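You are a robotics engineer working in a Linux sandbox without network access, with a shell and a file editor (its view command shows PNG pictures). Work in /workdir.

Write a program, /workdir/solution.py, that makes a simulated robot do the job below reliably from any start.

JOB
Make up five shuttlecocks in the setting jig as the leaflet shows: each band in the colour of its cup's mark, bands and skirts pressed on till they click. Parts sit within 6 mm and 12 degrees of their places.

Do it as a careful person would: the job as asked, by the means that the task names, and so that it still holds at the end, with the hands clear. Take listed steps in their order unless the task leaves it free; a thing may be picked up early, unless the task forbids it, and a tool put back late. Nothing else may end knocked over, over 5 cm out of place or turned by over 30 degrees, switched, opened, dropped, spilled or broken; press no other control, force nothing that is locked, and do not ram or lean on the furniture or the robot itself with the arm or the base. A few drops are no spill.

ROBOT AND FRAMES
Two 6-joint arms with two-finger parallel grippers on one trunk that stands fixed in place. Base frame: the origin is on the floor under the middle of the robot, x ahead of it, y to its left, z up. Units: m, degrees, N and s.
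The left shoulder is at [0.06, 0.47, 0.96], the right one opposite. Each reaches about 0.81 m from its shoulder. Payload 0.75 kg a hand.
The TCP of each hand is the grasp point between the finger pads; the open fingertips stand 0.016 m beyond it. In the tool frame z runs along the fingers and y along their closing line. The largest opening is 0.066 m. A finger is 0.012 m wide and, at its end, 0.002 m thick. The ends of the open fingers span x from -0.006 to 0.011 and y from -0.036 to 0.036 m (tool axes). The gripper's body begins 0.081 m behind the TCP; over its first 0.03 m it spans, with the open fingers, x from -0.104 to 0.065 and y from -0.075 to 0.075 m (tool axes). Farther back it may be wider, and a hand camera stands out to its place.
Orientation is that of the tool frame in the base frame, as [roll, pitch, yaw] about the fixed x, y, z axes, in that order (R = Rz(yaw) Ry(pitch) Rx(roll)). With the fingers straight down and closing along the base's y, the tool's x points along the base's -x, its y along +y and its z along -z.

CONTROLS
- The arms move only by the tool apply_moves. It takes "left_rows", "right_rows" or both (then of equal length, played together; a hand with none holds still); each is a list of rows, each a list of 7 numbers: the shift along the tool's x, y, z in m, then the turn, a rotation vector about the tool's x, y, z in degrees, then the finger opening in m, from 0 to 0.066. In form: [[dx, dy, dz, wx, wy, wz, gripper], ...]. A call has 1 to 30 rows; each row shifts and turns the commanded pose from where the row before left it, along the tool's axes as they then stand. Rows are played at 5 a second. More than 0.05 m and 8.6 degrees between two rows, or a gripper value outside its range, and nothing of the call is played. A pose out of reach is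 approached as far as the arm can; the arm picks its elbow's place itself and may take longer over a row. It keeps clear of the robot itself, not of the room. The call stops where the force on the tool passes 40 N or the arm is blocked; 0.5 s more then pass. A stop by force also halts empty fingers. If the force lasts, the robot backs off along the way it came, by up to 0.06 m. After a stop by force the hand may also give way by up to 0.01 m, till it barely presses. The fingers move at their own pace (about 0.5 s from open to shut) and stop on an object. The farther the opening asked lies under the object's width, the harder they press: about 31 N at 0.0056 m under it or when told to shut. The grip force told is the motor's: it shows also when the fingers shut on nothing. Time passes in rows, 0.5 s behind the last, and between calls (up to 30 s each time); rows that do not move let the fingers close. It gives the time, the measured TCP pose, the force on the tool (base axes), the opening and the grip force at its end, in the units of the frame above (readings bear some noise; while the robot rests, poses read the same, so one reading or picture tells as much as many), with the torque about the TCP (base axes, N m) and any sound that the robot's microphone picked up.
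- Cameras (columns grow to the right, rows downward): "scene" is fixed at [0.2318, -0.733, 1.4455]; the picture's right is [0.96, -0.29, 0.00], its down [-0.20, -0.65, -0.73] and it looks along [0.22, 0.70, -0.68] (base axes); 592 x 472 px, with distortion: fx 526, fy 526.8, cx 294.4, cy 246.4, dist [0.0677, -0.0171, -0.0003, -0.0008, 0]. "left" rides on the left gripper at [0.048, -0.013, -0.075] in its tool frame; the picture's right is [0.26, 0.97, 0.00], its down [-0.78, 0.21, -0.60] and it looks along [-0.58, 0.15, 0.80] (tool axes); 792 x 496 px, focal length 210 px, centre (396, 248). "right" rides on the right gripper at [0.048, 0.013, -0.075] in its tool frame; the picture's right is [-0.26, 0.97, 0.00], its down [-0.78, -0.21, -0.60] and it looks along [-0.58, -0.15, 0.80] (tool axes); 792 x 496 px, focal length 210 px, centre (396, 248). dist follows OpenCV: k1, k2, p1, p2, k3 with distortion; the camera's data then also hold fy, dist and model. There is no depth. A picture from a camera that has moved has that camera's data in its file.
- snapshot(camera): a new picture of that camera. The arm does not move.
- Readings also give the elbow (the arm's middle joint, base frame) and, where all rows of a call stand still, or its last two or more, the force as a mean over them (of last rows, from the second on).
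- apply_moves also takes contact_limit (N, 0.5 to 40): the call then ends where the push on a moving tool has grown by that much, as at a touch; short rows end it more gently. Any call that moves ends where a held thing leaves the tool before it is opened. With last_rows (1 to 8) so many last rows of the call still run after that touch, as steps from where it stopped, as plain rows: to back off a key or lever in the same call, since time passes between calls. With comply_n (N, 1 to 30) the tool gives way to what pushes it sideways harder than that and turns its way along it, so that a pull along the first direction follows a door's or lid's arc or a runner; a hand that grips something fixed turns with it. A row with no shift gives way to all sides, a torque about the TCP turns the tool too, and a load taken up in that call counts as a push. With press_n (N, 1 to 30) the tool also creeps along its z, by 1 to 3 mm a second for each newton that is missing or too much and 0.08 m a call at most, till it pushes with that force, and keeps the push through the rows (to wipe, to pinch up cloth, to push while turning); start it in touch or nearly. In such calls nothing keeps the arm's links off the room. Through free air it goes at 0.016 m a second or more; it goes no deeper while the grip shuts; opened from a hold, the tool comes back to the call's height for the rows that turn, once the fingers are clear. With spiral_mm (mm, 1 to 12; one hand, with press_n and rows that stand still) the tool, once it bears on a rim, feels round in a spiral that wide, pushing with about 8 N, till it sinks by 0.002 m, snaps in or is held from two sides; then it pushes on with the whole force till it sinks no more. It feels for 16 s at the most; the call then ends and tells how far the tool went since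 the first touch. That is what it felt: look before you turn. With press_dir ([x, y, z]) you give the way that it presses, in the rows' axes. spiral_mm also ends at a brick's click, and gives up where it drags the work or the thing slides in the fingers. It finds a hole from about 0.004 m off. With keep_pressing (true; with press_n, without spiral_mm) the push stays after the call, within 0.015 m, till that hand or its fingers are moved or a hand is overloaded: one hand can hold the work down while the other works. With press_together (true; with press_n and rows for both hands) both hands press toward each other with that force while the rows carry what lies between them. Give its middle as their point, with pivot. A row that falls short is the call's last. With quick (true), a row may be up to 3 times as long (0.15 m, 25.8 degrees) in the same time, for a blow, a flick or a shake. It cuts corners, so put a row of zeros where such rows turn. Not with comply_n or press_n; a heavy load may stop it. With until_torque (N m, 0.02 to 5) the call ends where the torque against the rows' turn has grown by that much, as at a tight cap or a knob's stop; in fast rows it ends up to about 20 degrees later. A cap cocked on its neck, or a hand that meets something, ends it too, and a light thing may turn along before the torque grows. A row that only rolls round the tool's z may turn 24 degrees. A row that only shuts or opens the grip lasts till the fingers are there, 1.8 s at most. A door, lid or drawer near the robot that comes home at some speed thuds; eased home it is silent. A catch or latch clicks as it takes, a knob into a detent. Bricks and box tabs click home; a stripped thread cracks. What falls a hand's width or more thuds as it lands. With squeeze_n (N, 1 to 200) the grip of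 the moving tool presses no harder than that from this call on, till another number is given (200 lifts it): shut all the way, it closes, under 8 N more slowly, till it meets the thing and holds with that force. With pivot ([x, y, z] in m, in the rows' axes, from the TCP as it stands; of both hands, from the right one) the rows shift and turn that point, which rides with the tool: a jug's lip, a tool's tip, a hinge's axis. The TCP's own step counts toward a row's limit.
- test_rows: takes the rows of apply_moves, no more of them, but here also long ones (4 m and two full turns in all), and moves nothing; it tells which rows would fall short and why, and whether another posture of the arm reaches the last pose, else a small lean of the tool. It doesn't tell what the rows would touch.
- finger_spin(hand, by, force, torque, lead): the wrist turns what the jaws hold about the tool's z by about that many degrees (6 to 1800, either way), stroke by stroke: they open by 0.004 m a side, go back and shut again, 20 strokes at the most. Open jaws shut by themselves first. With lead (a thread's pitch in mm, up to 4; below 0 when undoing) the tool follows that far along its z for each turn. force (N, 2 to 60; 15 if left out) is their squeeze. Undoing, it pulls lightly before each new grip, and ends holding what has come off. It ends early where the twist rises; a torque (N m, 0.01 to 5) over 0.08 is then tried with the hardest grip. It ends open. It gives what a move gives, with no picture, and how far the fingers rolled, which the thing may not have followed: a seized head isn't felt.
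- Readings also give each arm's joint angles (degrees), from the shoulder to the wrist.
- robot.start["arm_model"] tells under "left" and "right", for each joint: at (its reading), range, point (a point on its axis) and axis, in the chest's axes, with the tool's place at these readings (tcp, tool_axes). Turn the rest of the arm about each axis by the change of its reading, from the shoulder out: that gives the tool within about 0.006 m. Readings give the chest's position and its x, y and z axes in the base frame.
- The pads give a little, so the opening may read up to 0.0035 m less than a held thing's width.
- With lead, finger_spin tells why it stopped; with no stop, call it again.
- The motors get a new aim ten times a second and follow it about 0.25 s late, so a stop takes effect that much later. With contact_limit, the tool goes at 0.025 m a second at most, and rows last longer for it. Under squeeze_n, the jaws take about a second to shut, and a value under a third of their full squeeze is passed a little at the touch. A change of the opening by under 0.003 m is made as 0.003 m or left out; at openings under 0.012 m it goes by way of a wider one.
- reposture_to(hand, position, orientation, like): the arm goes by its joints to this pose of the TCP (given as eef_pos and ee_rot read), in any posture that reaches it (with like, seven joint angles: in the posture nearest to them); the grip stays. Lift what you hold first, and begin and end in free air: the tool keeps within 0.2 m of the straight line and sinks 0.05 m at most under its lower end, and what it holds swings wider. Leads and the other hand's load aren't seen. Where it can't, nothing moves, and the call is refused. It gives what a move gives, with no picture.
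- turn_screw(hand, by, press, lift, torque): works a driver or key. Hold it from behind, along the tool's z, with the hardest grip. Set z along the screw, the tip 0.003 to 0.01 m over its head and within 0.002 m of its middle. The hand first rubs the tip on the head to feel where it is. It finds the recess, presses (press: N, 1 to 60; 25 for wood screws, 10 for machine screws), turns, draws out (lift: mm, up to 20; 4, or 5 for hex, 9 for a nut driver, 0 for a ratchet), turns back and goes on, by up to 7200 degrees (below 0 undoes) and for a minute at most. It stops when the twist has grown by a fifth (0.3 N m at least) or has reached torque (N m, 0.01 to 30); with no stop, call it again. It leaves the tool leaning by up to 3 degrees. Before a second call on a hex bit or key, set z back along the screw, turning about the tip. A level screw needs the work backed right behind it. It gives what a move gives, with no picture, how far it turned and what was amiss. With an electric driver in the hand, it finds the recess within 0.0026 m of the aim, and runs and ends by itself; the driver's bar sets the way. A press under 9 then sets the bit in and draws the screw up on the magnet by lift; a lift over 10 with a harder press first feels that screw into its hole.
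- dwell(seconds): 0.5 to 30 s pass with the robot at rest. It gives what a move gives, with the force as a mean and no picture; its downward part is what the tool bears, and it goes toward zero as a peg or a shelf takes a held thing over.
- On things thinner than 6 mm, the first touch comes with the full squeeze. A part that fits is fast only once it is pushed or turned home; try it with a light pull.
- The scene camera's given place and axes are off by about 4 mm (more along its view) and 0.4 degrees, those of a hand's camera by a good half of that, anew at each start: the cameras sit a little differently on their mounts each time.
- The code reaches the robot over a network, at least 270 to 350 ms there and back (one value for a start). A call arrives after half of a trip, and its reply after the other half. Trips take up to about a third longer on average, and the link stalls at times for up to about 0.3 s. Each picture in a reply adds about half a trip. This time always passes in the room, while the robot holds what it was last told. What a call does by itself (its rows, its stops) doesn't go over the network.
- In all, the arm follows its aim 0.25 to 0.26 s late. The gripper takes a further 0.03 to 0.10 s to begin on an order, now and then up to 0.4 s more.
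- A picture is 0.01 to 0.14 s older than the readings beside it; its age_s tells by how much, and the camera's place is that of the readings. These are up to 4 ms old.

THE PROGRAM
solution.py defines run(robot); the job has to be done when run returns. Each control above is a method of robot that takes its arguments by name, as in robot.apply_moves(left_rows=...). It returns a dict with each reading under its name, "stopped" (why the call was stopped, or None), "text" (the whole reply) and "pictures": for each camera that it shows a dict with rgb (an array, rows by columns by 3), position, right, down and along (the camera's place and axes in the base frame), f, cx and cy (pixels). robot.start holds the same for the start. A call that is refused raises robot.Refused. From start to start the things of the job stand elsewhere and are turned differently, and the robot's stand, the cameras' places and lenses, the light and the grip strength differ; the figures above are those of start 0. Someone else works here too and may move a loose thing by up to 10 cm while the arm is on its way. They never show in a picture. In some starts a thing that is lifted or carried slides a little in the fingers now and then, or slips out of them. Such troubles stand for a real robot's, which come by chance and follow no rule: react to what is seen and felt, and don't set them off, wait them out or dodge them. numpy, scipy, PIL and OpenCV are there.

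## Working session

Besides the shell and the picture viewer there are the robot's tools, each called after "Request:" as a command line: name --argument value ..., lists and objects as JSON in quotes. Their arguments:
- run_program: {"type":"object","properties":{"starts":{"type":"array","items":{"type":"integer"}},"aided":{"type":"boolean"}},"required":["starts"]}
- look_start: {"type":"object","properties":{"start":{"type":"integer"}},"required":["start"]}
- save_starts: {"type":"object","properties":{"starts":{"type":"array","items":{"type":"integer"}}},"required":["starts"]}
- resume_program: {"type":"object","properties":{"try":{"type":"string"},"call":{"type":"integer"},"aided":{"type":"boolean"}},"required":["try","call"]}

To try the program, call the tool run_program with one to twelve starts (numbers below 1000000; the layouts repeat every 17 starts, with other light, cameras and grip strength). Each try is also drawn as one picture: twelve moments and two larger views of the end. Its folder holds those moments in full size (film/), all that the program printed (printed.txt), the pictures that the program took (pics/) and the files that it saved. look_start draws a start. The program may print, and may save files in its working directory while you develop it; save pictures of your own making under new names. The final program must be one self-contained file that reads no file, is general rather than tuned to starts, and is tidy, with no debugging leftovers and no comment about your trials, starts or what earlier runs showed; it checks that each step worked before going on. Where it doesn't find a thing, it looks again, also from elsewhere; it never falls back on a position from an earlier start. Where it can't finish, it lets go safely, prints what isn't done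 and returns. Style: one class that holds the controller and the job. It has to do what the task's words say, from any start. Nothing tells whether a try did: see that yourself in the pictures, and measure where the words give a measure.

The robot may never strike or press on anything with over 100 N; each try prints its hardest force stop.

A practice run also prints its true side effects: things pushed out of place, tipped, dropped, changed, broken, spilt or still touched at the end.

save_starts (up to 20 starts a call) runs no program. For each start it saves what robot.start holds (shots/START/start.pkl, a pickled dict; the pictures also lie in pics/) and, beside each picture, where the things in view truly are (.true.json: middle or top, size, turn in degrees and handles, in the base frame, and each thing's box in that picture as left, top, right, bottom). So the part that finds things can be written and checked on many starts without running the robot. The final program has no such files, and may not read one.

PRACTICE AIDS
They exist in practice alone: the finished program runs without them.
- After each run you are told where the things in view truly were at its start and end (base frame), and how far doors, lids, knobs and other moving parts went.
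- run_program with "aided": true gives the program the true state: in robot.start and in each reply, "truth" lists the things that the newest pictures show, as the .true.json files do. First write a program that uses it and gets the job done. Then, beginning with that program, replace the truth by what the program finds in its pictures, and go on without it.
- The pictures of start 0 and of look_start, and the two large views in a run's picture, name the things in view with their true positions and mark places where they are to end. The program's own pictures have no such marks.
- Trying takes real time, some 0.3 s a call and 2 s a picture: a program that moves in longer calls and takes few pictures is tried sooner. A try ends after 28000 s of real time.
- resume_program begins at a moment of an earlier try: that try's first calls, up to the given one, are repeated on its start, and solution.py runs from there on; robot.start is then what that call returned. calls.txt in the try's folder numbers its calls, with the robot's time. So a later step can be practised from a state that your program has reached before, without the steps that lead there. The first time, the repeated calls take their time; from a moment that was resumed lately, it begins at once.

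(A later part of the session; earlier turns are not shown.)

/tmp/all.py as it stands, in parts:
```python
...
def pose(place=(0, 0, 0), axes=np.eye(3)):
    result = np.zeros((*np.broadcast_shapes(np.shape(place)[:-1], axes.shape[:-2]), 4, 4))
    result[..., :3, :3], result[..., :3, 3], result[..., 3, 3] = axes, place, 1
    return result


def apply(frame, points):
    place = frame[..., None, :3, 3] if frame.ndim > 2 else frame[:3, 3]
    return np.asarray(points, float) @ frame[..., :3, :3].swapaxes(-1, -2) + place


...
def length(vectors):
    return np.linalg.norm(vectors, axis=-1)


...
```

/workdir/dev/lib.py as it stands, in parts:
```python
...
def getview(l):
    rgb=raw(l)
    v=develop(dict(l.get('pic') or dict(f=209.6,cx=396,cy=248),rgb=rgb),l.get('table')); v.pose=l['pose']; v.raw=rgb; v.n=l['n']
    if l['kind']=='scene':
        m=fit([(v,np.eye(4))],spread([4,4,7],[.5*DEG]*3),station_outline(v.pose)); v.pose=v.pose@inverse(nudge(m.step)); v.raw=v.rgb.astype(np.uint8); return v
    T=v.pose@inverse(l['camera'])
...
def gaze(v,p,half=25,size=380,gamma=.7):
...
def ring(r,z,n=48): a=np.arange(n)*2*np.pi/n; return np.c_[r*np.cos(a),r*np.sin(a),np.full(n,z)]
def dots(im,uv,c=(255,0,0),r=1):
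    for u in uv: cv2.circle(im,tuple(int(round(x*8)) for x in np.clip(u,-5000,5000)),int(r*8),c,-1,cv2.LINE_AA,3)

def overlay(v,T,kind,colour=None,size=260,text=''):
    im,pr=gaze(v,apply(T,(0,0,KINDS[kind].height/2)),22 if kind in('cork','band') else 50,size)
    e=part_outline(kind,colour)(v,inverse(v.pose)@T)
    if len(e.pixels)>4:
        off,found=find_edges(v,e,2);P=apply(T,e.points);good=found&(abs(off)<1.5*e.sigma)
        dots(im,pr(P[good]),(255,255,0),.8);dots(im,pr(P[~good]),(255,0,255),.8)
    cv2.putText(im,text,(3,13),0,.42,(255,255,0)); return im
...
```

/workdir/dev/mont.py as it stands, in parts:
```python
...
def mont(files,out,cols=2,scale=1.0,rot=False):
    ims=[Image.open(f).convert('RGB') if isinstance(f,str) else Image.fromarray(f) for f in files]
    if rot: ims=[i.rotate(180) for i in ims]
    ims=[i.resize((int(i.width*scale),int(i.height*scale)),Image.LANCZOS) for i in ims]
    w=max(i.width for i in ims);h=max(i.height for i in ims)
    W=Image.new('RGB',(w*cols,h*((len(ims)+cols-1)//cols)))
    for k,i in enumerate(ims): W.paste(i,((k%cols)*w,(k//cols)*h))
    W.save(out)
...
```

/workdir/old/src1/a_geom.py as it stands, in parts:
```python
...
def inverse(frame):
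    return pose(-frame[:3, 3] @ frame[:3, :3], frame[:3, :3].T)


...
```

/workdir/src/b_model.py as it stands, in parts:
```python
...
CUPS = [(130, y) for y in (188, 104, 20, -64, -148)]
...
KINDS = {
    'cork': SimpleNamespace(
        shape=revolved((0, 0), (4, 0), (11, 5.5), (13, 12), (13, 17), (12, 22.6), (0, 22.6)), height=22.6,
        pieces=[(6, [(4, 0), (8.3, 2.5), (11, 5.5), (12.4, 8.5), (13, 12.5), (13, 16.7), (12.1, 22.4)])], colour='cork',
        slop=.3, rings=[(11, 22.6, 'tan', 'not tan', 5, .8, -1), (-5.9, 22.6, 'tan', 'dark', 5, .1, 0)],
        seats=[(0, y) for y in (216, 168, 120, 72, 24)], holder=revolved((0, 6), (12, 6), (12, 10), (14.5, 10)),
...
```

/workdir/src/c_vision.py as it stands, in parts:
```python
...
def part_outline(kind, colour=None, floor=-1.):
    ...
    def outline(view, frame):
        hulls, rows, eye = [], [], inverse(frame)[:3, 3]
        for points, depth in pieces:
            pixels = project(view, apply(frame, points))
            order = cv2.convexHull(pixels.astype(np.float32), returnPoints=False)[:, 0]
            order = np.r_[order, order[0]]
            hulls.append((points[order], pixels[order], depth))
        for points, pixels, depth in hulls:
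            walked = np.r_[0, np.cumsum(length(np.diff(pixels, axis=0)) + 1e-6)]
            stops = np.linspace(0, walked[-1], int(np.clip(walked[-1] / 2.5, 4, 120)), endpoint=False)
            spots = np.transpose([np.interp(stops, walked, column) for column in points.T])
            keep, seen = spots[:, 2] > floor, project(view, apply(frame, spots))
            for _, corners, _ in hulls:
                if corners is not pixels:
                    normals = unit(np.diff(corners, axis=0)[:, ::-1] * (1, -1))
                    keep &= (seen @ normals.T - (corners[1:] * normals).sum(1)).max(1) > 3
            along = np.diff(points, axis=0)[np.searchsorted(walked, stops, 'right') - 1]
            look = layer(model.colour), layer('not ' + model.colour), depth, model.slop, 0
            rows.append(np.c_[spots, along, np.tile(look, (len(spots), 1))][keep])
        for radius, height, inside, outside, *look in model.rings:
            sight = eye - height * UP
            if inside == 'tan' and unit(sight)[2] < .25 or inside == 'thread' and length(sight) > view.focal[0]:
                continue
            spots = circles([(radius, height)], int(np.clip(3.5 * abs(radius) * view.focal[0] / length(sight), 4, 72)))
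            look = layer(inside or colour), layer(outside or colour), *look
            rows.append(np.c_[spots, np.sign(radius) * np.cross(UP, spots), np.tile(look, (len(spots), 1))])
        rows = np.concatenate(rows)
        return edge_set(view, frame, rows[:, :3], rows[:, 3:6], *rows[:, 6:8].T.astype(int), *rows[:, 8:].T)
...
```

```bash
cd /workdir && cat src/e_core.py src/f_find.py
```

```text
# ---------------------------------------------------------------- the controller and the job

# What lies between an arm's readings and its true pose: joint offsets, sag, slack, a nudge of its base, one of its tool.
OFFSETS, SAG, SLACK, BASE, TOOL = (slice(first, first + 6) for first in range(0, 30, 6))
ARM_DOUBT = spread(np.array([1.5, 1, 1, 3.5, 2.5, 2, 0, .4, .5, .3, .4, 0, .05, .08, .08, .2, .25, .1]) * DEG,
                   [12, 12, 6, .4 * DEG, .4 * DEG, DEG, 1, 1, 1, .2 * DEG, .2 * DEG, 0])
# How far a joint's command has to lead it, by: nothing, the weight on it, the way it moves, that way times the weight.
LEAD = np.array([(0, 0, .15, 0), (0, -.82, .33, .36), (0, -.75, .48, 0),
                 (0, -.3, .13, 0), (0, -.1, .22, 0), (0, 0, .17, 0)]) * DEG
LEAD_SIGMA = np.array([(.03, 0, .05, 0), (.2, .2, .15, .15), (.2, .25, .15, .15),
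                       (.08, .2, .06, 0), (.08, .15, .08, .05), (.05, 0, .08, 0)]) * DEG
STILL = np.array([.03, .03, .04, .1, .07, .3]) * DEG
STIFFNESS = np.array([40, 265, 220, 120, 120, 50]) * 1000.
SHOULDER_STOP = 81 * DEG


def lead_terms(joints, way):
    weight = weight_on(joints)
    return np.stack([np.ones_like(weight), weight, way, way * abs(weight)], -1)


class ShuttleJob:
    def __init__(self, robot):
        self.robot = robot
        self.arms = [SimpleNamespace(name=name, errors=np.zeros(30), doubt=ARM_DOUBT, camera=HAND_CAMERA[name], table=None,
                                     joints=None, opening=OPEN, load=None, parked=False, lead=LEAD.copy(),
                                     lead_doubt=np.array([spread(row) for row in LEAD_SIGMA])) for name in SHOULDER]
        self.station = pose((0, 0, TABLE_HEIGHT))
        self.ground = station_heights()
        self.leaflet = None
        self.marks = []
        self.parts = []
        self.clicked = False
        self.note(robot.start)

    # ------------------------------------------------------------ where the hands truly are

    def note(self, reply):
        """Takes over the readings of a reply."""
        self.clicked |= bool(re.search(r'heard:.*(snap|click)', reply['text']))
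        for arm in self.arms:
            axes = Rotation.from_euler('xyz', reply[arm.name + '_ee_rot'], degrees=True).as_matrix()
            joints = backward(pose(np.array(reply[arm.name + '_eef_pos']) * 1000 - SHOULDER[arm.name], axes))
            if arm.joints is not None:
                kept = np.ones(30)
                kept[SLACK] = np.exp(-length(joints - arm.joints) / (60 * DEG))
                arm.errors, arm.doubt = arm.errors * kept, arm.doubt * np.outer(kept, kept) + ARM_DOUBT * (1 - kept ** 2)
            arm.joints, arm.width = joints, reply[arm.name + '_width'] * 1000
        return reply

    def base(self, arm, errors):
        return inverse(self.station) @ pose(SHOULDER[arm.name]) @ nudge(errors[BASE])

    def tool(self, arm, joints=None, errors=None):
        """The tool's true pose in the station, by default for the present readings."""
        joints, errors = arm.joints if joints is None else joints, arm.errors if errors is None else errors
        links = joints + errors[OFFSETS] + errors[SLACK] + errors[SAG] * weight_on(joints)
        return self.base(arm, errors) @ forward(links) @ nudge(errors[TOOL])

    def joints_for(self, arm, tool):
        """The readings at which the tool truly has a pose."""
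        errors = arm.errors
        links = backward(inverse(self.base(arm, errors)) @ tool @ inverse(nudge(errors[TOOL])))
        joints = links - errors[OFFSETS] - errors[SLACK]
        return joints - errors[SAG] * weight_on(joints)

    def snapshot(self, arm):
        """A view from a hand's camera, with the fingers marked as covering it."""
        view = develop(self.robot.snapshot(camera=arm.name)['pictures'][arm.name], arm.table)
        arm.table, view.pose = view.table, self.tool(arm) @ arm.camera
        return covered(view, [apply(self.tool(arm), hull) for hull in hand_hulls(arm.width)])

    def scene(self):
        picture = self.robot.snapshot(camera='scene')['pictures']['scene']
        view = develop(picture)
        axes = np.transpose([picture[axis] for axis in ('right', 'down', 'along')])
        view.pose = inverse(self.station) @ pose(np.array(picture['position']) * 1000, axes)
        return view

    def look(self, arm):
        """Takes a picture and learns from the station's edges in it where the hand truly is."""
        view, tool = self.snapshot(arm), self.tool(arm)
        effect = np.array([between(np.eye(4), inverse(self.tool(arm, errors=arm.errors + 1e-4 * change)) @ tool)
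                           for change in np.eye(30)]).T / 1e-4
        doubt = effect @ arm.doubt @ effect.T + spread([.15] * 3, [.07 * DEG] * 3)
        if arm.load:
            arm.load.pose = tool @ arm.held
        bare = covered(view, [body(part)[::5] for part in self.parts])
        view.match = match = fit([(bare, inverse(arm.camera))], doubt, station_outline(tool))
        view.placed = match.hits >= 40 and match.quality > .2
        if view.placed:
            gain = arm.doubt @ effect.T @ inverse(doubt)
            arm.doubt = arm.doubt - gain @ (doubt - match.doubt) @ gain.T
            arm.errors = arm.errors + gain @ match.step
            view.pose = self.tool(arm) @ arm.camera
        return view

    def calibrate_camera(self, arm):
        """Finds how the camera sits on the hand from the open fingers in its picture."""
        view = develop(self.robot.snapshot(camera=arm.name)['pictures'][arm.name])
        frame = inverse(HAND_CAMERA[arm.name])
        match = fit([(view, frame)], spread([2.5] * 3, [.2 * DEG] * 3), finger_outline(arm.width))
        if match.quality > .5:
            arm.camera = inverse(frame @ nudge(match.step))
        return match.quality > .5

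    # ------------------------------------------------------------ moving

    def reposture(self, arm, command):
        """Goes to a commanded pose through free air; afterwards the arm's command is known for certain."""
        self.note(self.robot.reposture_to(
            hand=arm.name, position=((command[:3, 3] + SHOULDER[arm.name]) / 1000).tolist(),
            orientation=Rotation.from_matrix(command[:3, :3]).as_euler('xyz', degrees=True).tolist()))
        arm.command = command

    def play(self, arm, commands, **options):
        """Sends commanded poses as rows; tells whether all of them were played."""
        rows = []
        for command in commands:
            step = between(np.eye(4), inverse(arm.command) @ command)
            for pieces in range(int(max(length(step[:3]) / 48, length(step[3:]) / (8.4 * DEG))) + 1, 0, -1):
                step = between(np.eye(4), inverse(arm.command) @ command) / pieces
                shift, degrees = step[:3].round(1), (step[3:] / DEG).round(2)
                rows.append([*(shift / 1000).tolist(), *degrees.tolist(), arm.opening / 1000])
                arm.command = arm.command @ nudge(np.r_[shift, degrees * DEG])
        for first in range(0, len(rows), 30):
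            reply = self.note(self.robot.apply_moves(**{arm.name + '_rows': rows[first:first + 30]}, **options))
            if reply['stopped'] or 'approached as far' in reply['text']:
                arm.command = forward(arm.joints)
                return False
        return True

    def aim_for(self, arm, joints, way):
        """The commanded joints that bring the true ones to a place as they move this way."""
        return joints + (lead_terms(joints, way) * arm.lead).sum(-1)

    def learn_lead(self, arm, way, moved):
        """Refines the friction and droop of the joints that have just moved through free air."""
        terms, lead = lead_terms(arm.joints, way), backward(arm.command) - arm.joints
        for joint in np.flatnonzero(moved):
            doubt = arm.lead_doubt[joint] + spread(LEAD_SIGMA[joint] * .06)
            scatter = terms[joint] @ doubt @ terms[joint] + (.12 * DEG) ** 2
            surprise = np.clip(lead[joint] - terms[joint] @ arm.lead[joint], -2 * scatter ** .5, 2 * scatter ** .5)
            gain = doubt @ terms[joint] / scatter
            arm.lead[joint] += gain * surprise
            arm.lead_doubt[joint] = doubt - np.outer(gain, gain) * scatter

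    def ramp(self, arm, aim, stride):
        """Commands that lead evenly from the present one to these commanded joints."""
        count = int(length(between(arm.command, forward(aim))[:3]) / stride) + 1
        return list(forward(np.linspace(backward(arm.command), aim, count + 1)[1:]))

    def line(self, arm, start, goal):
        """The joints along a straight line between two true poses."""
        steps = np.linspace(0, 1, 12)[:, None] * between(start, goal)
        return self.joints_for(arm, pose(start[:3, 3] + steps[:, :3], Rotation.from_rotvec(steps[:, 3:]).as_matrix() @ start[:3, :3]))

    def follow(self, arm, legs, pace):
        """Moves through free air along lines of joints, slowly near their ends and by pace mm a row between."""
        path, ways = [], []
        for leg in legs:
            strides = np.maximum(length(np.diff(forward(leg)[:, :3, 3], axis=0)), 220 * abs(np.diff(leg, axis=0)).max(1))
            walked, stops = np.r_[0, np.cumsum(strides + 1e-6)], [0]
            first, last = 1 if leg is legs[0] else 6, .5 if leg is legs[-1] else 5
            while stops[-1] < walked[-1]:
                stops.append(stops[-1] + min(pace, first + stops[-1], last + (walked[-1] - stops[-1]) / 2))
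            path += list(np.transpose([np.interp(stops[1:], walked, joint) for joint in leg.T]))
            change = leg[-1] - leg[0]
            ways += [np.sign(change) * (abs(change) > STILL)] * (len(stops) - 1)
        commands = list(forward(self.aim_for(arm, np.array(path), np.array(ways))))
        wind_up = self.ramp(arm, self.aim_for(arm, arm.joints, ways[0] * (0, .7, .6, 0, .3, 0)), 2.5)
        done = self.play(arm, wind_up + commands + commands[-1:])
        if done:
            self.learn_lead(arm, ways[-1], abs(change) > .5 * DEG)
        return done

    def move(self, arm, goal, pace=4.):
        return self.follow(arm, [self.line(arm, self.tool(arm), goal)], pace)

    def travel(self, arm, goal):
        """Rises as far as it takes to clear all things, swings across by the joints and comes straight down."""
        start, heights, shape = self.tool(arm), widened(self.heights(arm.load), 14), hand_shape(max(arm.width, arm.opening))
        if arm.load:
            shape = np.r_[shape, apply(arm.held, KINDS[arm.load.kind].shape[::3])]
        for level in range(0, 450, 8):
            high = [lifted(end, max(level - end[2, 3], 0)) for end in (start, goal)]
            across = np.linspace(*self.joints_for(arm, np.array(high)), 40)
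            if gap(heights, apply(self.tool(arm, across), shape)).min() > 12:
                break
        rise = [self.line(arm, start, high[0])] if level > start[2, 3] else []
        fall = [self.line(arm, high[1], goal)] if level > goal[2, 3] else []
        return self.follow(arm, rise + [across] + fall, 30)

    def push_step(self, arm, goal, push=0.):
        """A small step toward a true pose, with so many newtons downward on top of it."""
        joints = self.joints_for(arm, goal)
        way = np.sign(joints - arm.joints) * (abs(joints - arm.joints) > 2 * STILL)
        lever = (forward(joints + 1e-4 * np.eye(6)) - forward(joints))[:, 2, 3] / 1e-4
        aim = self.aim_for(arm, joints, way) - push * lever / STIFFNESS
        aim[1] = min(aim[1], SHOULDER_STOP)
        commands = self.ramp(arm, aim, 1.5)
        return self.play(arm, commands + 2 * commands[-1:])

    def descend(self, arm, goal, gate, within):
        """Comes down to gate mm above a pose in small steps, each of which also works off the sideways error."""
        for _ in range(7):
            tool = self.tool(arm)
            above = tool[2, 3] - goal[2, 3]
            if above < gate + 1 and apart(tool, goal) < within:
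                break
            if not self.push_step(arm, lifted(goal, np.clip(above - .3, gate - 1, max(gate, above - 2.5)))):
                return False
        return True

    def grip(self, arm, opening):
        arm.opening = min(opening, OPEN)
        return self.play(arm, [arm.command] * 2)

    def lookout(self, arm, bearing, reach, height, tilt):
        """A pose from the shoulder, facing inward by a bearing, in which the hand's camera overlooks the table."""
        heading = about_z(-np.sign(SHOULDER[arm.name][1]) * bearing)
        return pose(heading @ (reach, 0, TABLE_HEIGHT + height - SHOULDER[arm.name][2]), heading @ about_y(np.pi - tilt))

    def park(self, arm):
        """Takes an arm out of the other one's way, high and clear of the work."""
        command = self.lookout(arm, 12 * DEG, 330, 230, 10 * DEG)
        if not (self.travel(arm, self.tool(arm, backward(command))) or self.travel(arm, self.tool(arm, backward(command)))):
            raise RuntimeError(f'the {arm.name} arm is blocked')
        self.reposture(arm, command)
        arm.parked = True

    def use(self, arm):
        """Leaves the table to one arm."""
        for other in self.arms:
            if other is not arm and not other.parked:
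                self.park(other)
        arm.parked = False

    # ------------------------------------------------------------ finding the station and the parts

    def find_station(self):
        """Slides a plan of the station over what all three cameras see of the table."""
        self.station = pose((0, 0, TABLE_HEIGHT))
        cell, layers = 4, np.array([layer(name) for name in ('table', 'tray', 'pale')])
        ground = np.moveaxis(np.mgrid[-100:1000:cell, -700:800:cell, 5:6], 0, -1)[:, :, 0]
        seen = 0
        for view, blur in [(self.scene(), 1)] + [(self.snapshot(arm), 4) for arm in self.arms]:
            seen = seen + cv2.GaussianBlur(share(view, pixels_of(view, ground)[:, :, None], layers).astype(np.float32), (0, 0), blur)
        corner, best = np.array([-200, -360]), -np.inf
        for yaw in np.arange(-20, 21) * DEG:
            plan = np.zeros((150, 220, 3), np.float32)
            for margin in (16, 0):
                for centre, half, _, _, colour, _ in PLATES:
                    outline = centre + np.array([(1, 1), (1, -1), (-1, -1), (-1, 1)]) * np.add(half, margin)
                    value = (1, -1, -1) if margin else (-1, 1, 0) if colour == 'tray' else (-1, 0, 1)
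                    fill_hull(plan, ((outline @ about_z(yaw)[:2, :2].T - corner) / cell)[:, ::-1], value)
            _, score, _, (column, row) = cv2.minMaxLoc(cv2.matchTemplate(seen, plan, cv2.TM_CCORR))
            if score > best:
                best, found = score, pose((*(ground[row, column, :2] - corner), TABLE_HEIGHT), about_z(yaw))
        self.station = found

    def find_bearings(self):
        """Finds the cameras on the hands, the station on the table, and the hands over the station."""
        for bearing, reach, height in ((48, 350, 210), (38, 380, 260), (58, 360, 290)):
            for arm in self.arms:
                self.reposture(arm, self.lookout(arm, bearing * DEG, reach, height, 25 * DEG))
                arm.errors, arm.doubt = 0 * arm.errors, ARM_DOUBT
            if all([self.calibrate_camera(arm) for arm in self.arms]):
                self.find_station()
                views = [self.look(arm) for arm in self.arms]
                if all(view.placed for view in views):
                    return views
        raise RuntimeError('the jig and its trays were not found')

    def overview(self):
        """The scene camera's view with both arms out of the way, in a list that is empty if it shows too little."""
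        for arm in self.arms:
            if not arm.parked:
                self.park(arm)
        view = self.scene()
        match = fit([(view, np.eye(4))], spread(4, 4, 7, [.5 * DEG] * 3), station_outline(view.pose))
        view.pose = view.pose @ inverse(nudge(match.step))
        arms = cv2.morphologyEx(np.uint8((view.light < .7) & (view.layers[layer('table')] + view.layers[layer('tray')] < .3)), cv2.MORPH_OPEN, np.ones((27, 27), np.uint8))
        view.clear = view.clear & ~arms
        return [view] if match.hits >= 40 and match.quality > .2 else []

    def look_at(self, spot, height):
        """A view of a spot on the table from the nearer hand, which stands that high."""
        arm = min(self.arms, key=lambda arm: length(self.base(arm, arm.errors)[:2, 3] - spot))
        x, y, _ = apply(self.station, (*spot, 0)) - SHOULDER[arm.name]
        tilt = np.clip((np.hypot(x, y) - 380) / 14, 0, 25) * DEG
        reach = np.clip(np.hypot(x, y) + 65 - (height + 60) * np.tan(tilt + 18 * DEG), 300, 570)
        command = self.lookout(arm, -np.sign(SHOULDER[arm.name][1]) * np.arctan2(y, x), reach, height, tilt)
        self.use(arm)
        arm.opening = OPEN
        goal = self.tool(arm, backward(command))
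        self.travel(arm, lifted(goal, max(0, 25 - gap(widened(self.heights(), 20), apply(goal, hand_shape(OPEN))))))
        return self.look(arm)

    def find_surroundings(self, views):
        """Adds the leaflet to the height map, and whatever covers the table to both sides of the station."""
        guesses = lattice(np.arange(170, 480, 10), np.arange(-260, 300, 14), np.arange(-36, 37, 4) * DEG)
        places = pose(guesses * (1, 1, 0), about_z(guesses[:, 2]))
        rim = walk(np.array([(74, -210, 128), LEAFLET[0], LEAFLET[1], (74, 210, 128)]), 30)
        inner, outer = rim * (1, .95, 1) + (5, 0, 9), rim * (1, 1.05, 1) - (10, 0, 0) * (rim[:, 2:] == 0)
        score = sum(((1 - share(view, pixels_of(view, apply(places, inner)), layer('table')))
                     * share(view, pixels_of(view, apply(places, inner)), layer('pale'))
                     * share(view, pixels_of(view, apply(places, outer)), layer('table'))).sum(1) for view in views)
        self.leaflet = places[score.argmax()]
        x, y, _ = np.moveaxis(apply(inverse(self.leaflet), GROUND), -1, 0)
        tent = np.clip(1.74 * (x + 8), 0, 262) * (abs(y) < 222) * (x < 220)
        bare = np.max([share(view, pixels_of(view, GROUND), layer('table')) for view in views], 0) > .3
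        beside = (widened(np.uint8(bare), 8) == 0) & (abs(GROUND[..., 1]) > 480) & (GROUND[..., 0] > -60)
        self.ground = np.maximum(station_heights(), np.maximum(tent, beside * np.where(GROUND[..., 0] > 320, 262, 80))).astype(np.float32)
```

```bash
cd /workdir && cat mk.sh lg.sh dev/x_base.py dev/lib.py dev/t4.py dev/t5.py dev/x5.py
```

```text
#!/bin/sh
cd /workdir
if [ -n "$1" ]; then cat src/[a-y]_*.py dev/x_base.py dev/$1.py > solution.py; else cat src/*.py > solution.py; fi
python -m py_compile solution.py
#!/bin/sh
sed -e 's/ dq \[[^]]*\]//' -e 's/ sd \[[^]]*\]//' -e 's/  */ /g' -e 's/\[ /[/g' -e "s/{[^}]*} //" -e 's/\([0-9]\.[0-9]\)[0-9]\([] ]\)/\1\2/g' /workdir/runs/$1/log.txt


import pickle, time, traceback
np.set_printoptions(suppress=True, linewidth=250, precision=1)
class Spy:
    def __init__(s, robot):
        s.r = robot; s.start = robot.start; s.Refused = robot.Refused; s.n = 0; s.truth = robot.start.get('truth'); s.pic = None
    def __getattr__(s, k):
        f = getattr(s.r, k)
        def g(**kw):
            s.n += 1
            r = f(**kw)
            if r.get('truth'): s.truth = r['truth']
            if k == 'snapshot': s.pic = {a: b for a, b in r['pictures'][kw['camera']].items() if a != 'rgb'}
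            return r
        return g
def brief(T): return '%s/%.0f' % (T[:3, 3], tilt_of(T) / DEG)
class X(ShuttleJob):
    def __init__(s, robot):
        s.log = []; s.txt = open('log.txt', 'w'); s.tag = ''; s.t0 = time.time()
        super().__init__(Spy(robot))
    def say(s, *a):
        print('[%d]' % s.robot.n, *a, file=s.txt, flush=True)
    def note(s, reply):
        s.reply = reply
        ex = [l[:200] for l in reply['text'].split('\n') if l and not l.startswith(('left_', 'right_', 'clock', 'chest', 'left joints allow', 'right joints allow', 'stops so far'))]
        if s.robot.n and (ex or reply['stopped']): s.say('TEXT', reply['stopped'] and 'STOP', ex)
        return super().note(reply)
    def force(s, arm): return np.array(s.reply[arm.name + '_wrist_force']) @ about_z(arm.joints[0])
    def follow(s, arm, legs, pace):
        r = super().follow(arm, legs, pace); Z = about_z(arm.joints[0])
        s.say('go', arm.name[0], 'at', s.tool(arm)[:3, 3], 'err', between(s.tool(arm, legs[-1][-1]), s.tool(arm))[:3] @ Z, 'top %.0f' % s.tool(arm, np.concatenate(legs))[:, 2, 3].max(), 'w %.1f' % arm.width)
        return r
    def grip(s, arm, opening, **kw):
        r = super().grip(arm, opening, **kw)
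        s.say('grip', arm.name[0], '%.0f' % opening, 'w %.1f' % arm.width, s.reply[arm.name + '_grasp_force'], 'at', s.tool(arm)[:3, 3])
        return r
    def scene(s):
        v = super().scene(); s.log.append(dict(kind='scene', n=s.robot.n, pic=s.robot.pic, pose=v.pose, truth=s.robot.truth, tag=s.tag)); return v
    def look(s, arm):
        T0 = s.tool(arm)
        v = super().look(arm); m = v.match; e = between(T0, s.tool(arm)); Z = about_z(arm.joints[0]); v.n = s.robot.n
        s.say('look', arm.name[0], s.tag, 'innov', e[:3] @ Z, e[3:] @ Z / DEG, m.hits, '%.2f' % m.quality)
        s.log.append(dict(kind='look', hand=arm.name, tag=s.tag, n=s.robot.n, pic=s.robot.pic, q=arm.joints, pose=v.pose, camera=arm.camera, T0=T0, hits=m.hits, quality=m.quality, width=arm.width, truth=s.robot.truth, station=s.station, errors=arm.errors, table=v.table,
                          held=arm.held if arm.load else None, load=arm.load and dict(vars(arm.load)), parts=[dict(vars(p)) for p in s.parts], leaflet=s.leaflet))
        return v
    def push_step(s, arm, goal, push=0.):
        r = super().push_step(arm, goal, push); Z = about_z(arm.joints[0])
        s.say('push', '%.0f' % push, 'z %.1f' % s.tool(arm)[2, 3], 'err', between(goal, s.tool(arm))[:3] @ Z, 'Fz %.0f' % s.force(arm)[2], 'w %.1f' % arm.width)
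        return r
    def main(s):
        try: s.go()
        except Exception: traceback.print_exc(); s.say(traceback.format_exc())
        pickle.dump(s.log, open('log.pkl', 'wb')); print('calls', s.robot.n, 'clock', s.reply['clock'], 'cpu %.0f real %.0f' % (time.process_time(), time.time() - s.t0))
import pickle,glob,time,sys,json,os
_src=''.join(open(f).read() for f in sorted(glob.glob('/workdir/src/[a-y]_*.py')));open('/tmp/all.py','w').write(_src);exec(compile(_src,'/tmp/all.py','exec'))
sys.path.insert(0,'/workdir/dev'); from mont import mont
from PIL import Image
np.set_printoptions(suppress=True,linewidth=250,precision=2)
def looks(run): return [dict(l,run=run) for l in pickle.load(open(f'/workdir/runs/{run}/log.pkl','rb')) if l.get('kind') in ('look','scene')]
import functools
@functools.lru_cache(None)
def picmap(run):
    ns=[int(x.split()[0]) for x in open(f'/workdir/runs/{run}/calls.txt') if 'snapshot' in x]
    fs=sorted((f for f in glob.glob(f'/workdir/runs/{run}/pics/*.png') if not os.path.basename(f).startswith('000')),key=lambda f:int(os.path.basename(f).split('_')[0]))
    return dict(zip(ns,fs))
def raw(l):
    f=glob.glob(f"/workdir/runs/{l['run']}/p{l['n']:04d}.*") or [picmap(l['run'])[l['n']]]
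    return np.array(Image.open(f[0]).convert('RGB'))
def getview(l):
    rgb=raw(l)
    v=develop(dict(l.get('pic') or dict(f=209.6,cx=396,cy=248),rgb=rgb),l.get('table')); v.pose=l['pose']; v.raw=rgb; v.n=l['n']
    if l['kind']=='scene':
        m=fit([(v,np.eye(4))],spread([4,4,7],[.5*DEG]*3),station_outline(v.pose)); v.pose=v.pose@inverse(nudge(m.step)); v.raw=v.rgb.astype(np.uint8); return v
    T=v.pose@inverse(l['camera'])
    return covered(v,[apply(T,h) for h in hand_hulls(l['width'])])
def side_view(v,xy,zr=(-5,35),hw=22,res=.1):
    "resample on the vertical plane through xy facing the camera"
    e=v.pose[:3,3];d=unit(np.r_[xy-e[:2],0]);t=np.cross(d,UP)
    Z,U=np.mgrid[zr[1]:zr[0]:-res,-hw:hw:res]
    P=np.r_[xy,0]+U[...,None]*t+Z[...,None]*UP
    uv=project(v,apply(inverse(v.pose),P)).astype(np.float32)
    return cv2.remap(v.raw,uv,None,cv2.INTER_CUBIC)
def gaze(v,p,half=25,size=380,gamma=.7):
    "virtual camera looking at p; returns image and projector"
    e=v.pose[:3,3];z=unit(p-e);x=unit(np.cross(z,UP));y=np.cross(z,x);k=size/2/half*length(p-e)
    B,A=np.mgrid[:size,:size]-(size-1)/2
    P=e+100*(z+A[...,None]/k*x+B[...,None]/k*y)
    im=cv2.remap(v.raw,project(v,apply(inverse(v.pose),P)).astype(np.float32),None,cv2.INTER_CUBIC)
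    im=(255*(im/255)**gamma).astype(np.uint8)
    def pr(Q):
        Q=Q-e; return np.stack([Q@x/(Q@z),Q@y/(Q@z)],-1)*k+(size-1)/2
    return im,pr
def ring(r,z,n=48): a=np.arange(n)*2*np.pi/n; return np.c_[r*np.cos(a),r*np.sin(a),np.full(n,z)]
def dots(im,uv,c=(255,0,0),r=1):
    for u in uv: cv2.circle(im,tuple(int(round(x*8)) for x in np.clip(u,-5000,5000)),int(r*8),c,-1,cv2.LINE_AA,3)

def overlay(v,T,kind,colour=None,size=260,text=''):
    im,pr=gaze(v,apply(T,(0,0,KINDS[kind].height/2)),22 if kind in('cork','band') else 50,size)
    e=part_outline(kind,colour)(v,inverse(v.pose)@T)
    if len(e.pixels)>4:
        off,found=find_edges(v,e,2);P=apply(T,e.points);good=found&(abs(off)<1.5*e.sigma)
        dots(im,pr(P[good]),(255,255,0),.8);dots(im,pr(P[~good]),(255,0,255),.8)
    cv2.putText(im,text,(3,13),0,.42,(255,255,0)); return im
ORG={0:(385,0),11:(385,0),3:(435,50),7:(435,50),13:(435,50),16:(435,50),6:(335,-100)}
def origin(n): return np.array([*ORG.get(n%17,(335,-50)),740.])
def scene(n):
    p=pickle.load(open(f'/workdir/shots/{n}/start.pkl','rb'))['pictures']['scene'];v=develop(p)
    v.pose=pose(np.array(p['position'])*1000-origin(n),np.array([p[a] for a in('right','down','along')]).T);v.raw=v.rgb.astype(np.uint8);return v
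from lib import *
ims=[]
for l in looks('012_start1')+looks('013_start1'):
    kind,st=(l['tag'].split()+[''])[:2]
    if l['held'] is None or st not in('gripped','lifted','over','hover') or kind not in('cork','band'):continue
    v=getview(l);t=time.time();col='green' if l['hand']=='right' else 'blue'
    c={'cork':20,'band':3,'skirt':66}[kind]
    A=np.eye(6);A[0,4]=-c;A[1,3]=c
    F=inverse(l['camera'])@l['held'];m=fit([(v,F)],A@spread(3,.3,3,np.array([2,6,.01])*DEG)@A.T,part_outline(kind,col))
    T=v.pose@F@nudge(m.step);tr=min((x for x in l['truth'] if kind in x['name']),key=lambda x:length(np.array(x['centre'])*1000-(335,-50,740)-T[:3,3]))
    print(l['n'],l['tag'],m.step[:3].round(1),(m.step[3:5]/DEG).round(1),m.hits,'%.2f'%m.quality,np.sqrt(np.diag(m.doubt))[:3].round(1),'vs truth',(apply(T,(0,0,{'cork':11.4,'band':2.9,'skirt':33.7}[kind]))-(np.array(tr['centre'])*1000-(335,-50,740))).round(1),'%.0f'%(np.arccos(T[2,2])/DEG),tr['tilt'])
    ims.append(overlay(v,T,kind,col,215,l['tag']))
a=v.raw.copy();a[v.clear==0,0]=150;ims.append(cv2.resize(a,(215,135),interpolation=cv2.INTER_AREA))
mont(ims,'/workdir/pics/a.png',8)
from lib import *
ims=[]
for run in ('014_start0','014_start8','014_start13','014_start15'):
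    V=[getview(l) for l in looks(run)]
    for kind,i,col in (('cork',1,None),('band',1,'green'),('band',3,'blue'),('skirt',1,None)):
        T=seats_for(kind)[i]
        r=[likeness([v],part_outline(kind,col),T[None]) for v in V]
        print(run,kind,col,' '.join('%.2f/%d'%(a[0],b[0]) for a,b in r if b[0]>10))
        for k in np.argsort([-b[0] for a,b in r])[[0,2]]: ims.append(overlay(V[k],T,kind,col,215,'%.2f'%r[k][0][0]))
mont(ims,'../pics/a.png',8)
class X1(X):
    def go(s):
        s.tag = 'first'; views = s.find_bearings(); s.say('station', s.station[:3, 3]); s.tag = 'survey'
        views += s.overview(); s.find_surroundings(views); s.say('leaflet', s.leaflet[:2, 3], np.arctan2(s.leaflet[1, 0], s.leaflet[0, 0]) / DEG)
        for *spot, h in ((120, 370, 190), (150, 170, 240), (0, 185, 130), (0, 75, 130), (0, -105, 120), (0, -230, 120), (170, -70, 240), (230, -330, 240), (20, -380, 200)):
            views.append(s.look_at(spot, h))
        s.find_surroundings(views); s.say('leaflet', s.leaflet[:2, 3], np.arctan2(s.leaflet[1, 0], s.leaflet[0, 0]) / DEG)
        cv2.imwrite('ground.png', np.uint8(np.sqrt(s.ground) * 15)[::-1, ::-1])
def run(robot): X1(robot).main()
```

```bash
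cd /workdir && export OMP_NUM_THREADS=1 && sed -i 's/np.sign(radius) \* np.cross(UP, spots)/np.sign(radius) * np.cross(spots, UP)/' src/c_vision.py && cd dev && python t4.py
```

```text
23 cork gripped [-1.1  0.5  0.1] [2.  0.1] 152 0.98 [0.2 0.2 0.3] vs truth [-0.8 -0.5 -0.5] 2 3
25 cork lifted [-1.   0.4 -0. ] [1.9 0.1] 153 0.98 [0.2 0.3 0.3] vs truth [-1.1 -1.1  0.1] 2 3
27 cork over [-0.9  0.2  0.1] [ 1.4 -0.4] 139 0.89 [0.2 0.3 0.3] vs truth [-1.2 -0.4  0.1] 1 2
31 cork hover [-0.9  0.2  0.1] [ 1.4 -0.4] 137 0.88 [0.2 0.3 0.3] vs truth [-1.4 -1.   0.6] 1 3
50 band gripped [-0.4  0.1  2.6] [-2.5 -5.5] 43 0.84 [0.4 0.1 1. ] vs truth [-0.6 -1.3  2.5] 6 0
52 band lifted [-0.1  0.1  1.2] [-0.2 -7.7] 44 0.83 [0.3 0.2 0.9] vs truth [-0.8 -1.3  1. ] 8 0
54 band over [-0.4  0.2 -1.3] [1.4 4.1] 39 0.71 [0.5 0.2 0.9] vs truth [-1.  -0.3 -1.7] 4 0
62 band hover [-0.8 -0.1  2.9] [-2.9 -2.3] 39 0.75 [0.5 0.2 1.1] vs truth [-1.  -0.8  3. ] 4 0
101 cork gripped [-1.5 -0.4  0.7] [-0.7  1.1] 137 0.98 [0.3 0.3 0.4] vs truth [-1.2  0.7  0.1] 1 0
103 cork lifted [-1.5 -0.4  0.2] [-0.8  1.7] 133 0.94 [0.3 0.3 0.4] vs truth [-0.8  0.7 -0. ] 2 0
105 cork over [-1.4 -0.5 -0.5] [-1.   2.6] 125 0.88 [0.3 0.3 0.4] vs truth [-0.9 -0.3 -1.4] 3 0
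114 cork hover [-1.5 -0.5 -0.3] [-1.1  2.5] 123 0.87 [0.3 0.3 0.4] vs truth [-0.7  0.7 -0.7] 3 0
135 band gripped [ 1.3 -0.3 -0.9] [-1.6 -8.5] 34 0.60 [0.8 0.2 0.9] vs truth [-0.1 -0.6 -1.1] 9 0
137 band lifted [-0.  -0.1 -0.8] [-0.4 -2. ] 44 0.79 [0.8 0.2 0.8] vs truth [-0.6 -0.2 -0.6] 2 0
140 band over [-0.9 -0.3  0.1] [-0.6 -1.1] 46 0.84 [0.9 0.2 0.8] vs truth [-0.6  0.8  0.6] 1 0
144 band hover [-1.  -0.3  0.3] [-0.5 -1.2] 45 0.83 [0.9 0.2 0.8] vs truth [-0.9  0.3  0.4] 1 0
23 cork gripped [-1.2  0.4  0.1] [0.2 0.1] 144 1.01 [0.2 0.2 0.3] vs truth [-0.9 -1.2 -0.7] 0 1
25 cork lifted [-1.2  0.4 -0. ] [0.2 0.2] 142 0.99 [0.2 0.3 0.3] vs truth [-1.1 -1.2 -0.5] 1 1
27 cork over [-1.2  0.4  0.2] [ 0.1 -0.1] 134 0.94 [0.2 0.3 0.4] vs truth [-1.2 -0.6  0.2] 0 1
31 cork hover [-1.1  0.4  0.4] [-0.1 -0.5] 137 0.95 [0.2 0.3 0.3] vs truth [-1.3 -0.7  0.2] 1 0
58 cork gripped [-1.3 -0.6  0.7] [-0.9  0.4] 137 0.98 [0.3 0.3 0.3] vs truth [-0.7  1.   0.1] 1 0
60 cork lifted [-1.4 -0.7  0.5] [-1.2  0.9] 135 0.96 [0.3 0.3 0.4] vs truth [-1.   0.5  0.8] 2 0
62 cork over [-1.4 -0.6 -0.2] [-1.2  1.7] 122 0.85 [0.3 0.3 0.4] vs truth [-0.7  0.   0. ] 2 0
66 cork hover [-1.4 -0.6 -0. ] [-1.2  1.5] 127 0.89 [0.3 0.3 0.4] vs truth [-1.   0.6 -0.1] 2 0
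93 cork gripped [-1.9 -0.6  1.1] [-0.7  1.2] 147 0.92 [0.3 0.2 0.3] vs truth [-1.5  1.   0.4] 1 0
95 cork lifted [-1.9 -0.6  1. ] [-0.7  1.3] 143 0.91 [0.3 0.2 0.3] vs truth [-1.4  0.9  1.2] 2 0
97 cork over [-2.  -0.5  0.9] [-0.8  1.7] 142 0.90 [0.3 0.2 0.3] vs truth [-1.7  0.7  0.1] 2 0
106 cork hover [-2.2 -0.6  1. ] [-0.9  1.9] 141 0.89 [0.3 0.2 0.3] vs truth [-2.1  1.2  0.6] 2 0
```

View /workdir/pics/a.png

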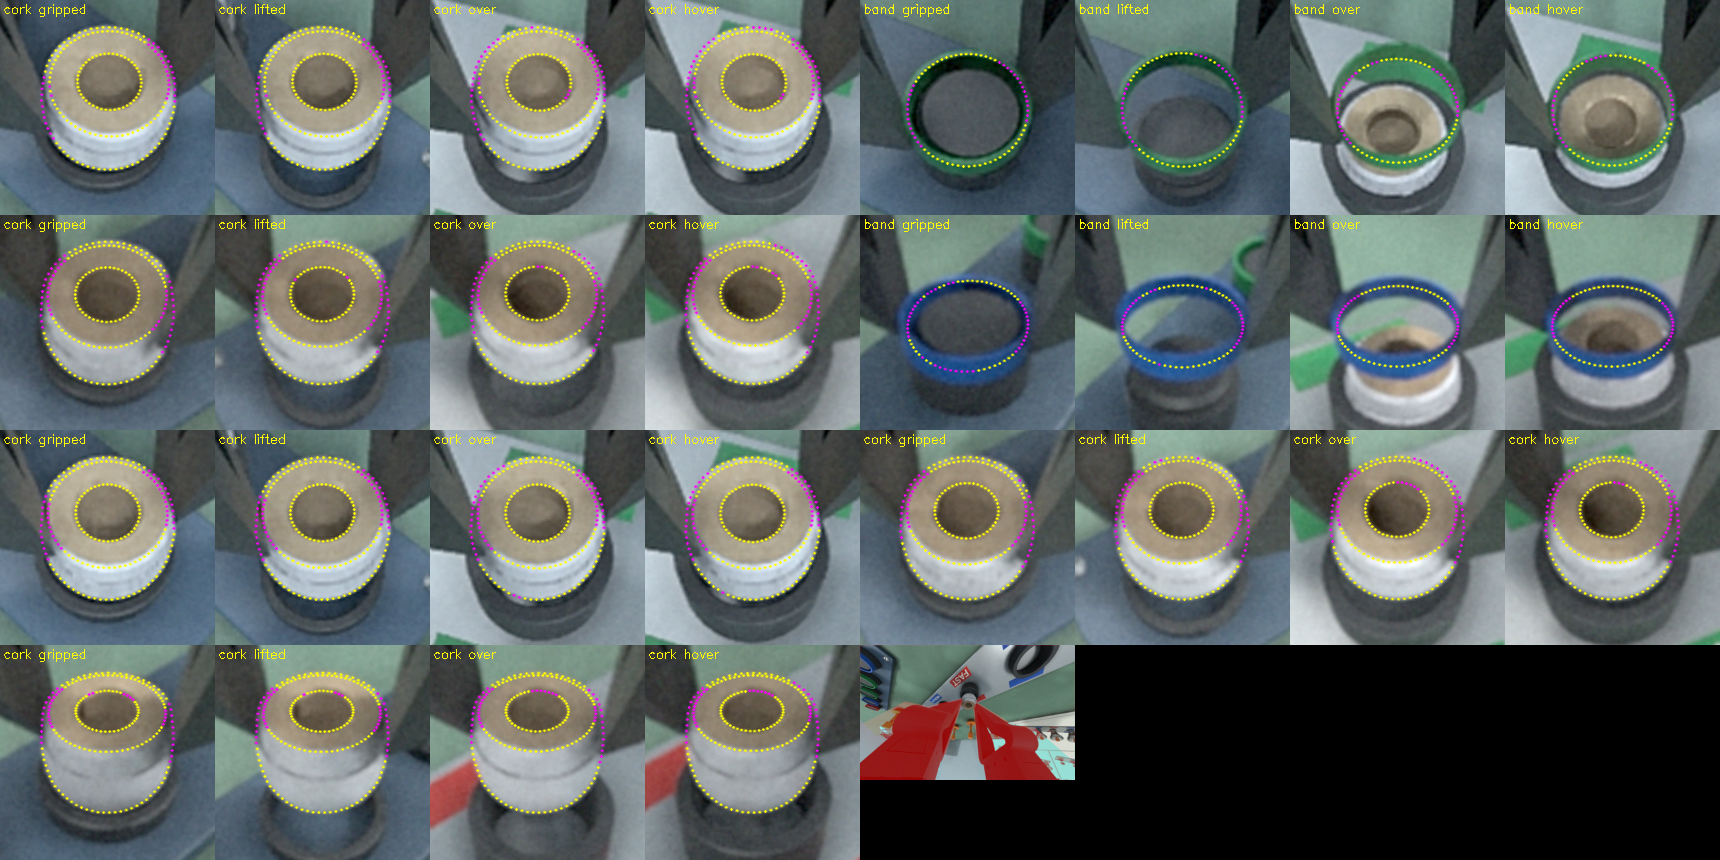

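View /workdir/start0/pics/000_scene.png

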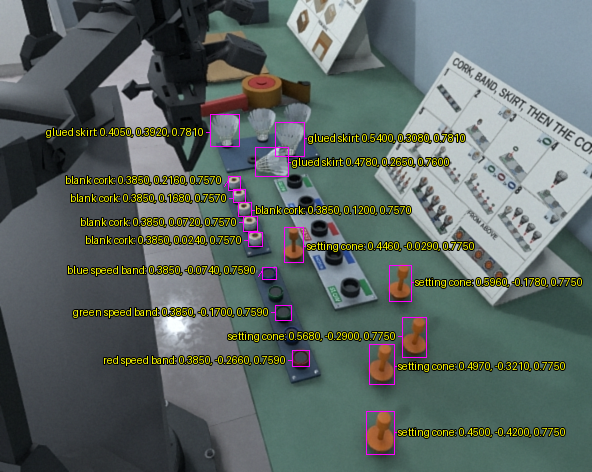

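```bash
cd /workdir/dev && export OMP_NUM_THREADS=1 && cat > t6.py <<'E'
from lib import *
ims=[]
for l in looks('012_start1')+looks('013_start1'):
    kind,st=(l['tag'].split()+[''])[:2]
    if l['held'] is None or st not in('lifted',) or kind not in('cork','band'):continue
    v=getview(l);col='green' if l['hand']=='right' else 'blue'
    F=inverse(l['camera'])@l['held'];T=v.pose@F
    tr=min((x for x in l['truth'] if kind in x['name']),key=lambda x:length(np.array(x['centre'])*1000-(335,-50,740)-T[:3,3]))
    print(tr, apply(T,(0,0,11.4)))
    ims.append(overlay(v,T,kind,col,430,l['tag']))
mont(ims,'/workdir/pics/a.png',4)
E
python t6.py
```

```text
{'name': 'blank cork', 'centre': [0.336, -0.026, 0.774], 'size': [0.026, 0.026, 0.023], 'yaw': -90.0, 'tilt': 3, 'foot_top_z': [0.762, 0.787]} [ 0.48 23.7  34.11]
{'name': 'green speed band', 'centre': [0.335, -0.219, 0.774], 'size': [0.027, 0.027, 0.006], 'yaw': 90.0, 'tilt': 0, 'foot_top_z': [0.771, 0.777]} [  -0.33 -170.06   42.35]
{'name': 'blank cork', 'centre': [0.336, 0.166, 0.773], 'size': [0.026, 0.026, 0.023], 'yaw': -90.0, 'tilt': 0, 'foot_top_z': [0.761, 0.784]} [  1.15 215.97  32.75]
{'name': 'blue speed band', 'centre': [0.335, -0.123, 0.773], 'size': [0.027, 0.027, 0.006], 'yaw': 90.0, 'tilt': 0, 'foot_top_z': [0.77, 0.776]} [ -0.39 -73.28  41.74]
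{'name': 'blank cork', 'centre': [0.335, -0.026, 0.774], 'size': [0.026, 0.026, 0.023], 'yaw': -89.0, 'tilt': 1, 'foot_top_z': [0.762, 0.785]} [-0.19 23.51 33.48]
{'name': 'blank cork', 'centre': [0.335, 0.167, 0.772], 'size': [0.026, 0.026, 0.023], 'yaw': -90.0, 'tilt': 0, 'foot_top_z': [0.761, 0.784]} [  0.19 216.82  32.28]
{'name': 'blank cork', 'centre': [0.334, 0.119, 0.772], 'size': [0.026, 0.026, 0.023], 'yaw': -90.0, 'tilt': 0, 'foot_top_z': [0.761, 0.784]} [ -0.98 168.89  32.17]
```

View /workdir/pics/a.png

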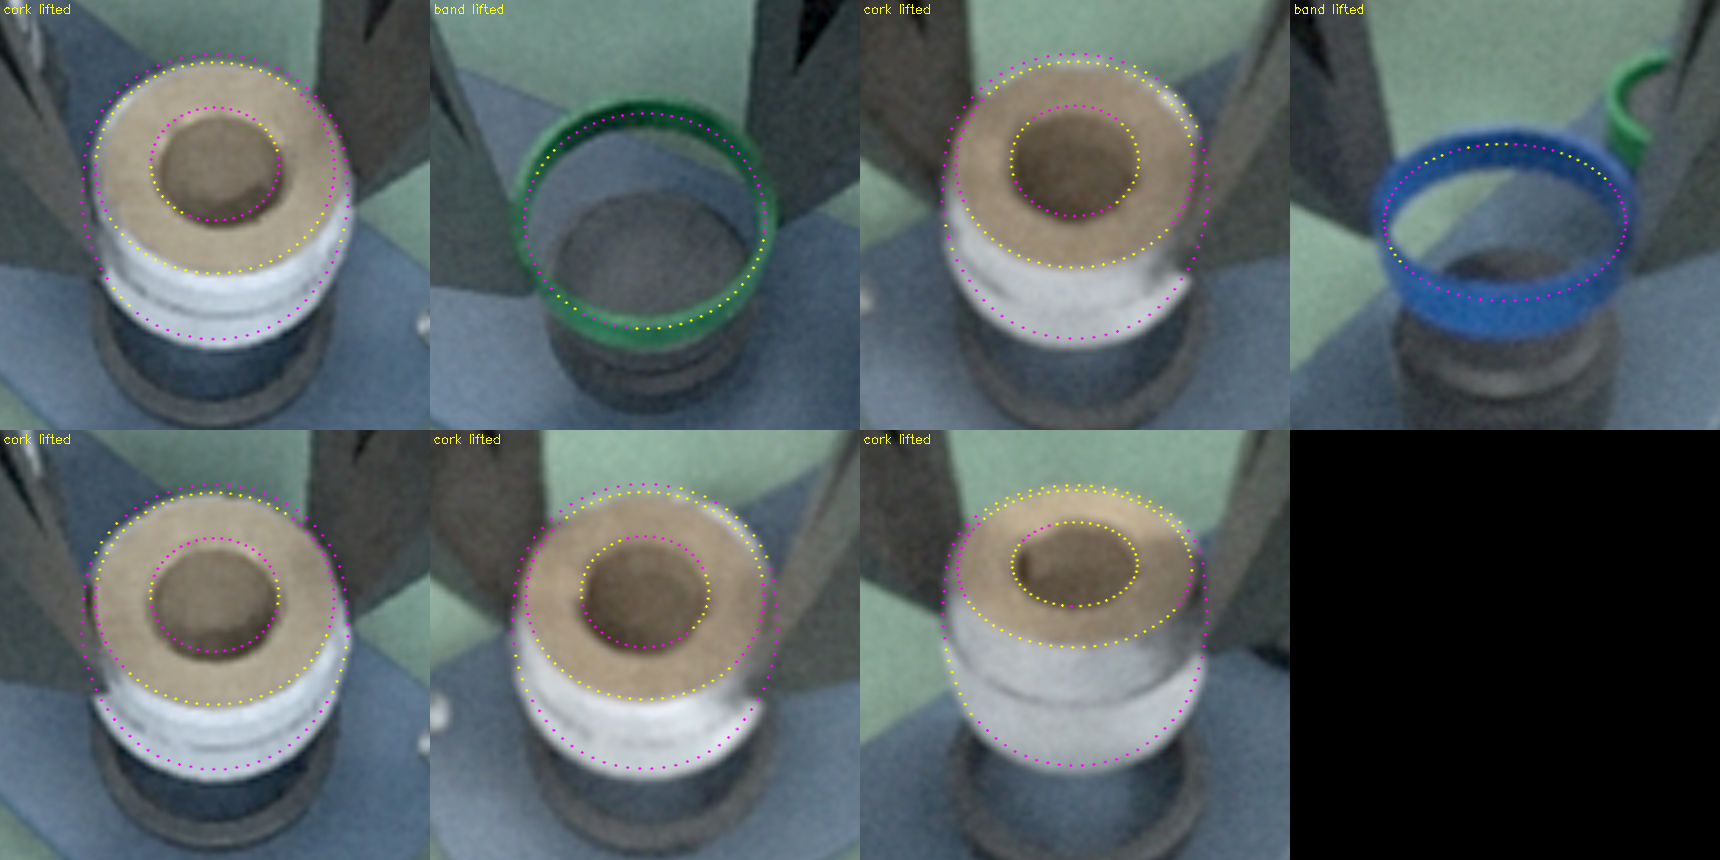

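```bash
cd /workdir/dev && export OMP_NUM_THREADS=1 && cat > t6.py <<'E'
from lib import *
ims=[]
for l in looks('012_start1')+looks('013_start1'):
    kind,st=(l['tag'].split()+[''])[:2]
    if l['held'] is None or st not in('lifted','over') or kind not in('cork',):continue
    v=getview(l)
    F=inverse(l['camera'])@l['held'];T=v.pose@F
    xy=min(CUPS+KINDS['cork'].seats,key=lambda s:length(s-T[:2,3]))
    z,rs=(22.8,(13.3,17.5)) if st=='over' else (10,(12,14.5))
    im,pr=gaze(v,np.r_[xy,z],24,400,.5)
    for r in rs: dots(im,pr(ring(r,z)+np.r_[xy,0]),(255,255,0))
    dots(im,pr(ring(rs[1],6 if st=='over' else 4)+np.r_[xy,0]),(255,0,0))
    ims.append(im)
mont(ims[2:],'/workdir/pics/a.png',4)
E
python t6.py
```

```text
(no output)
```

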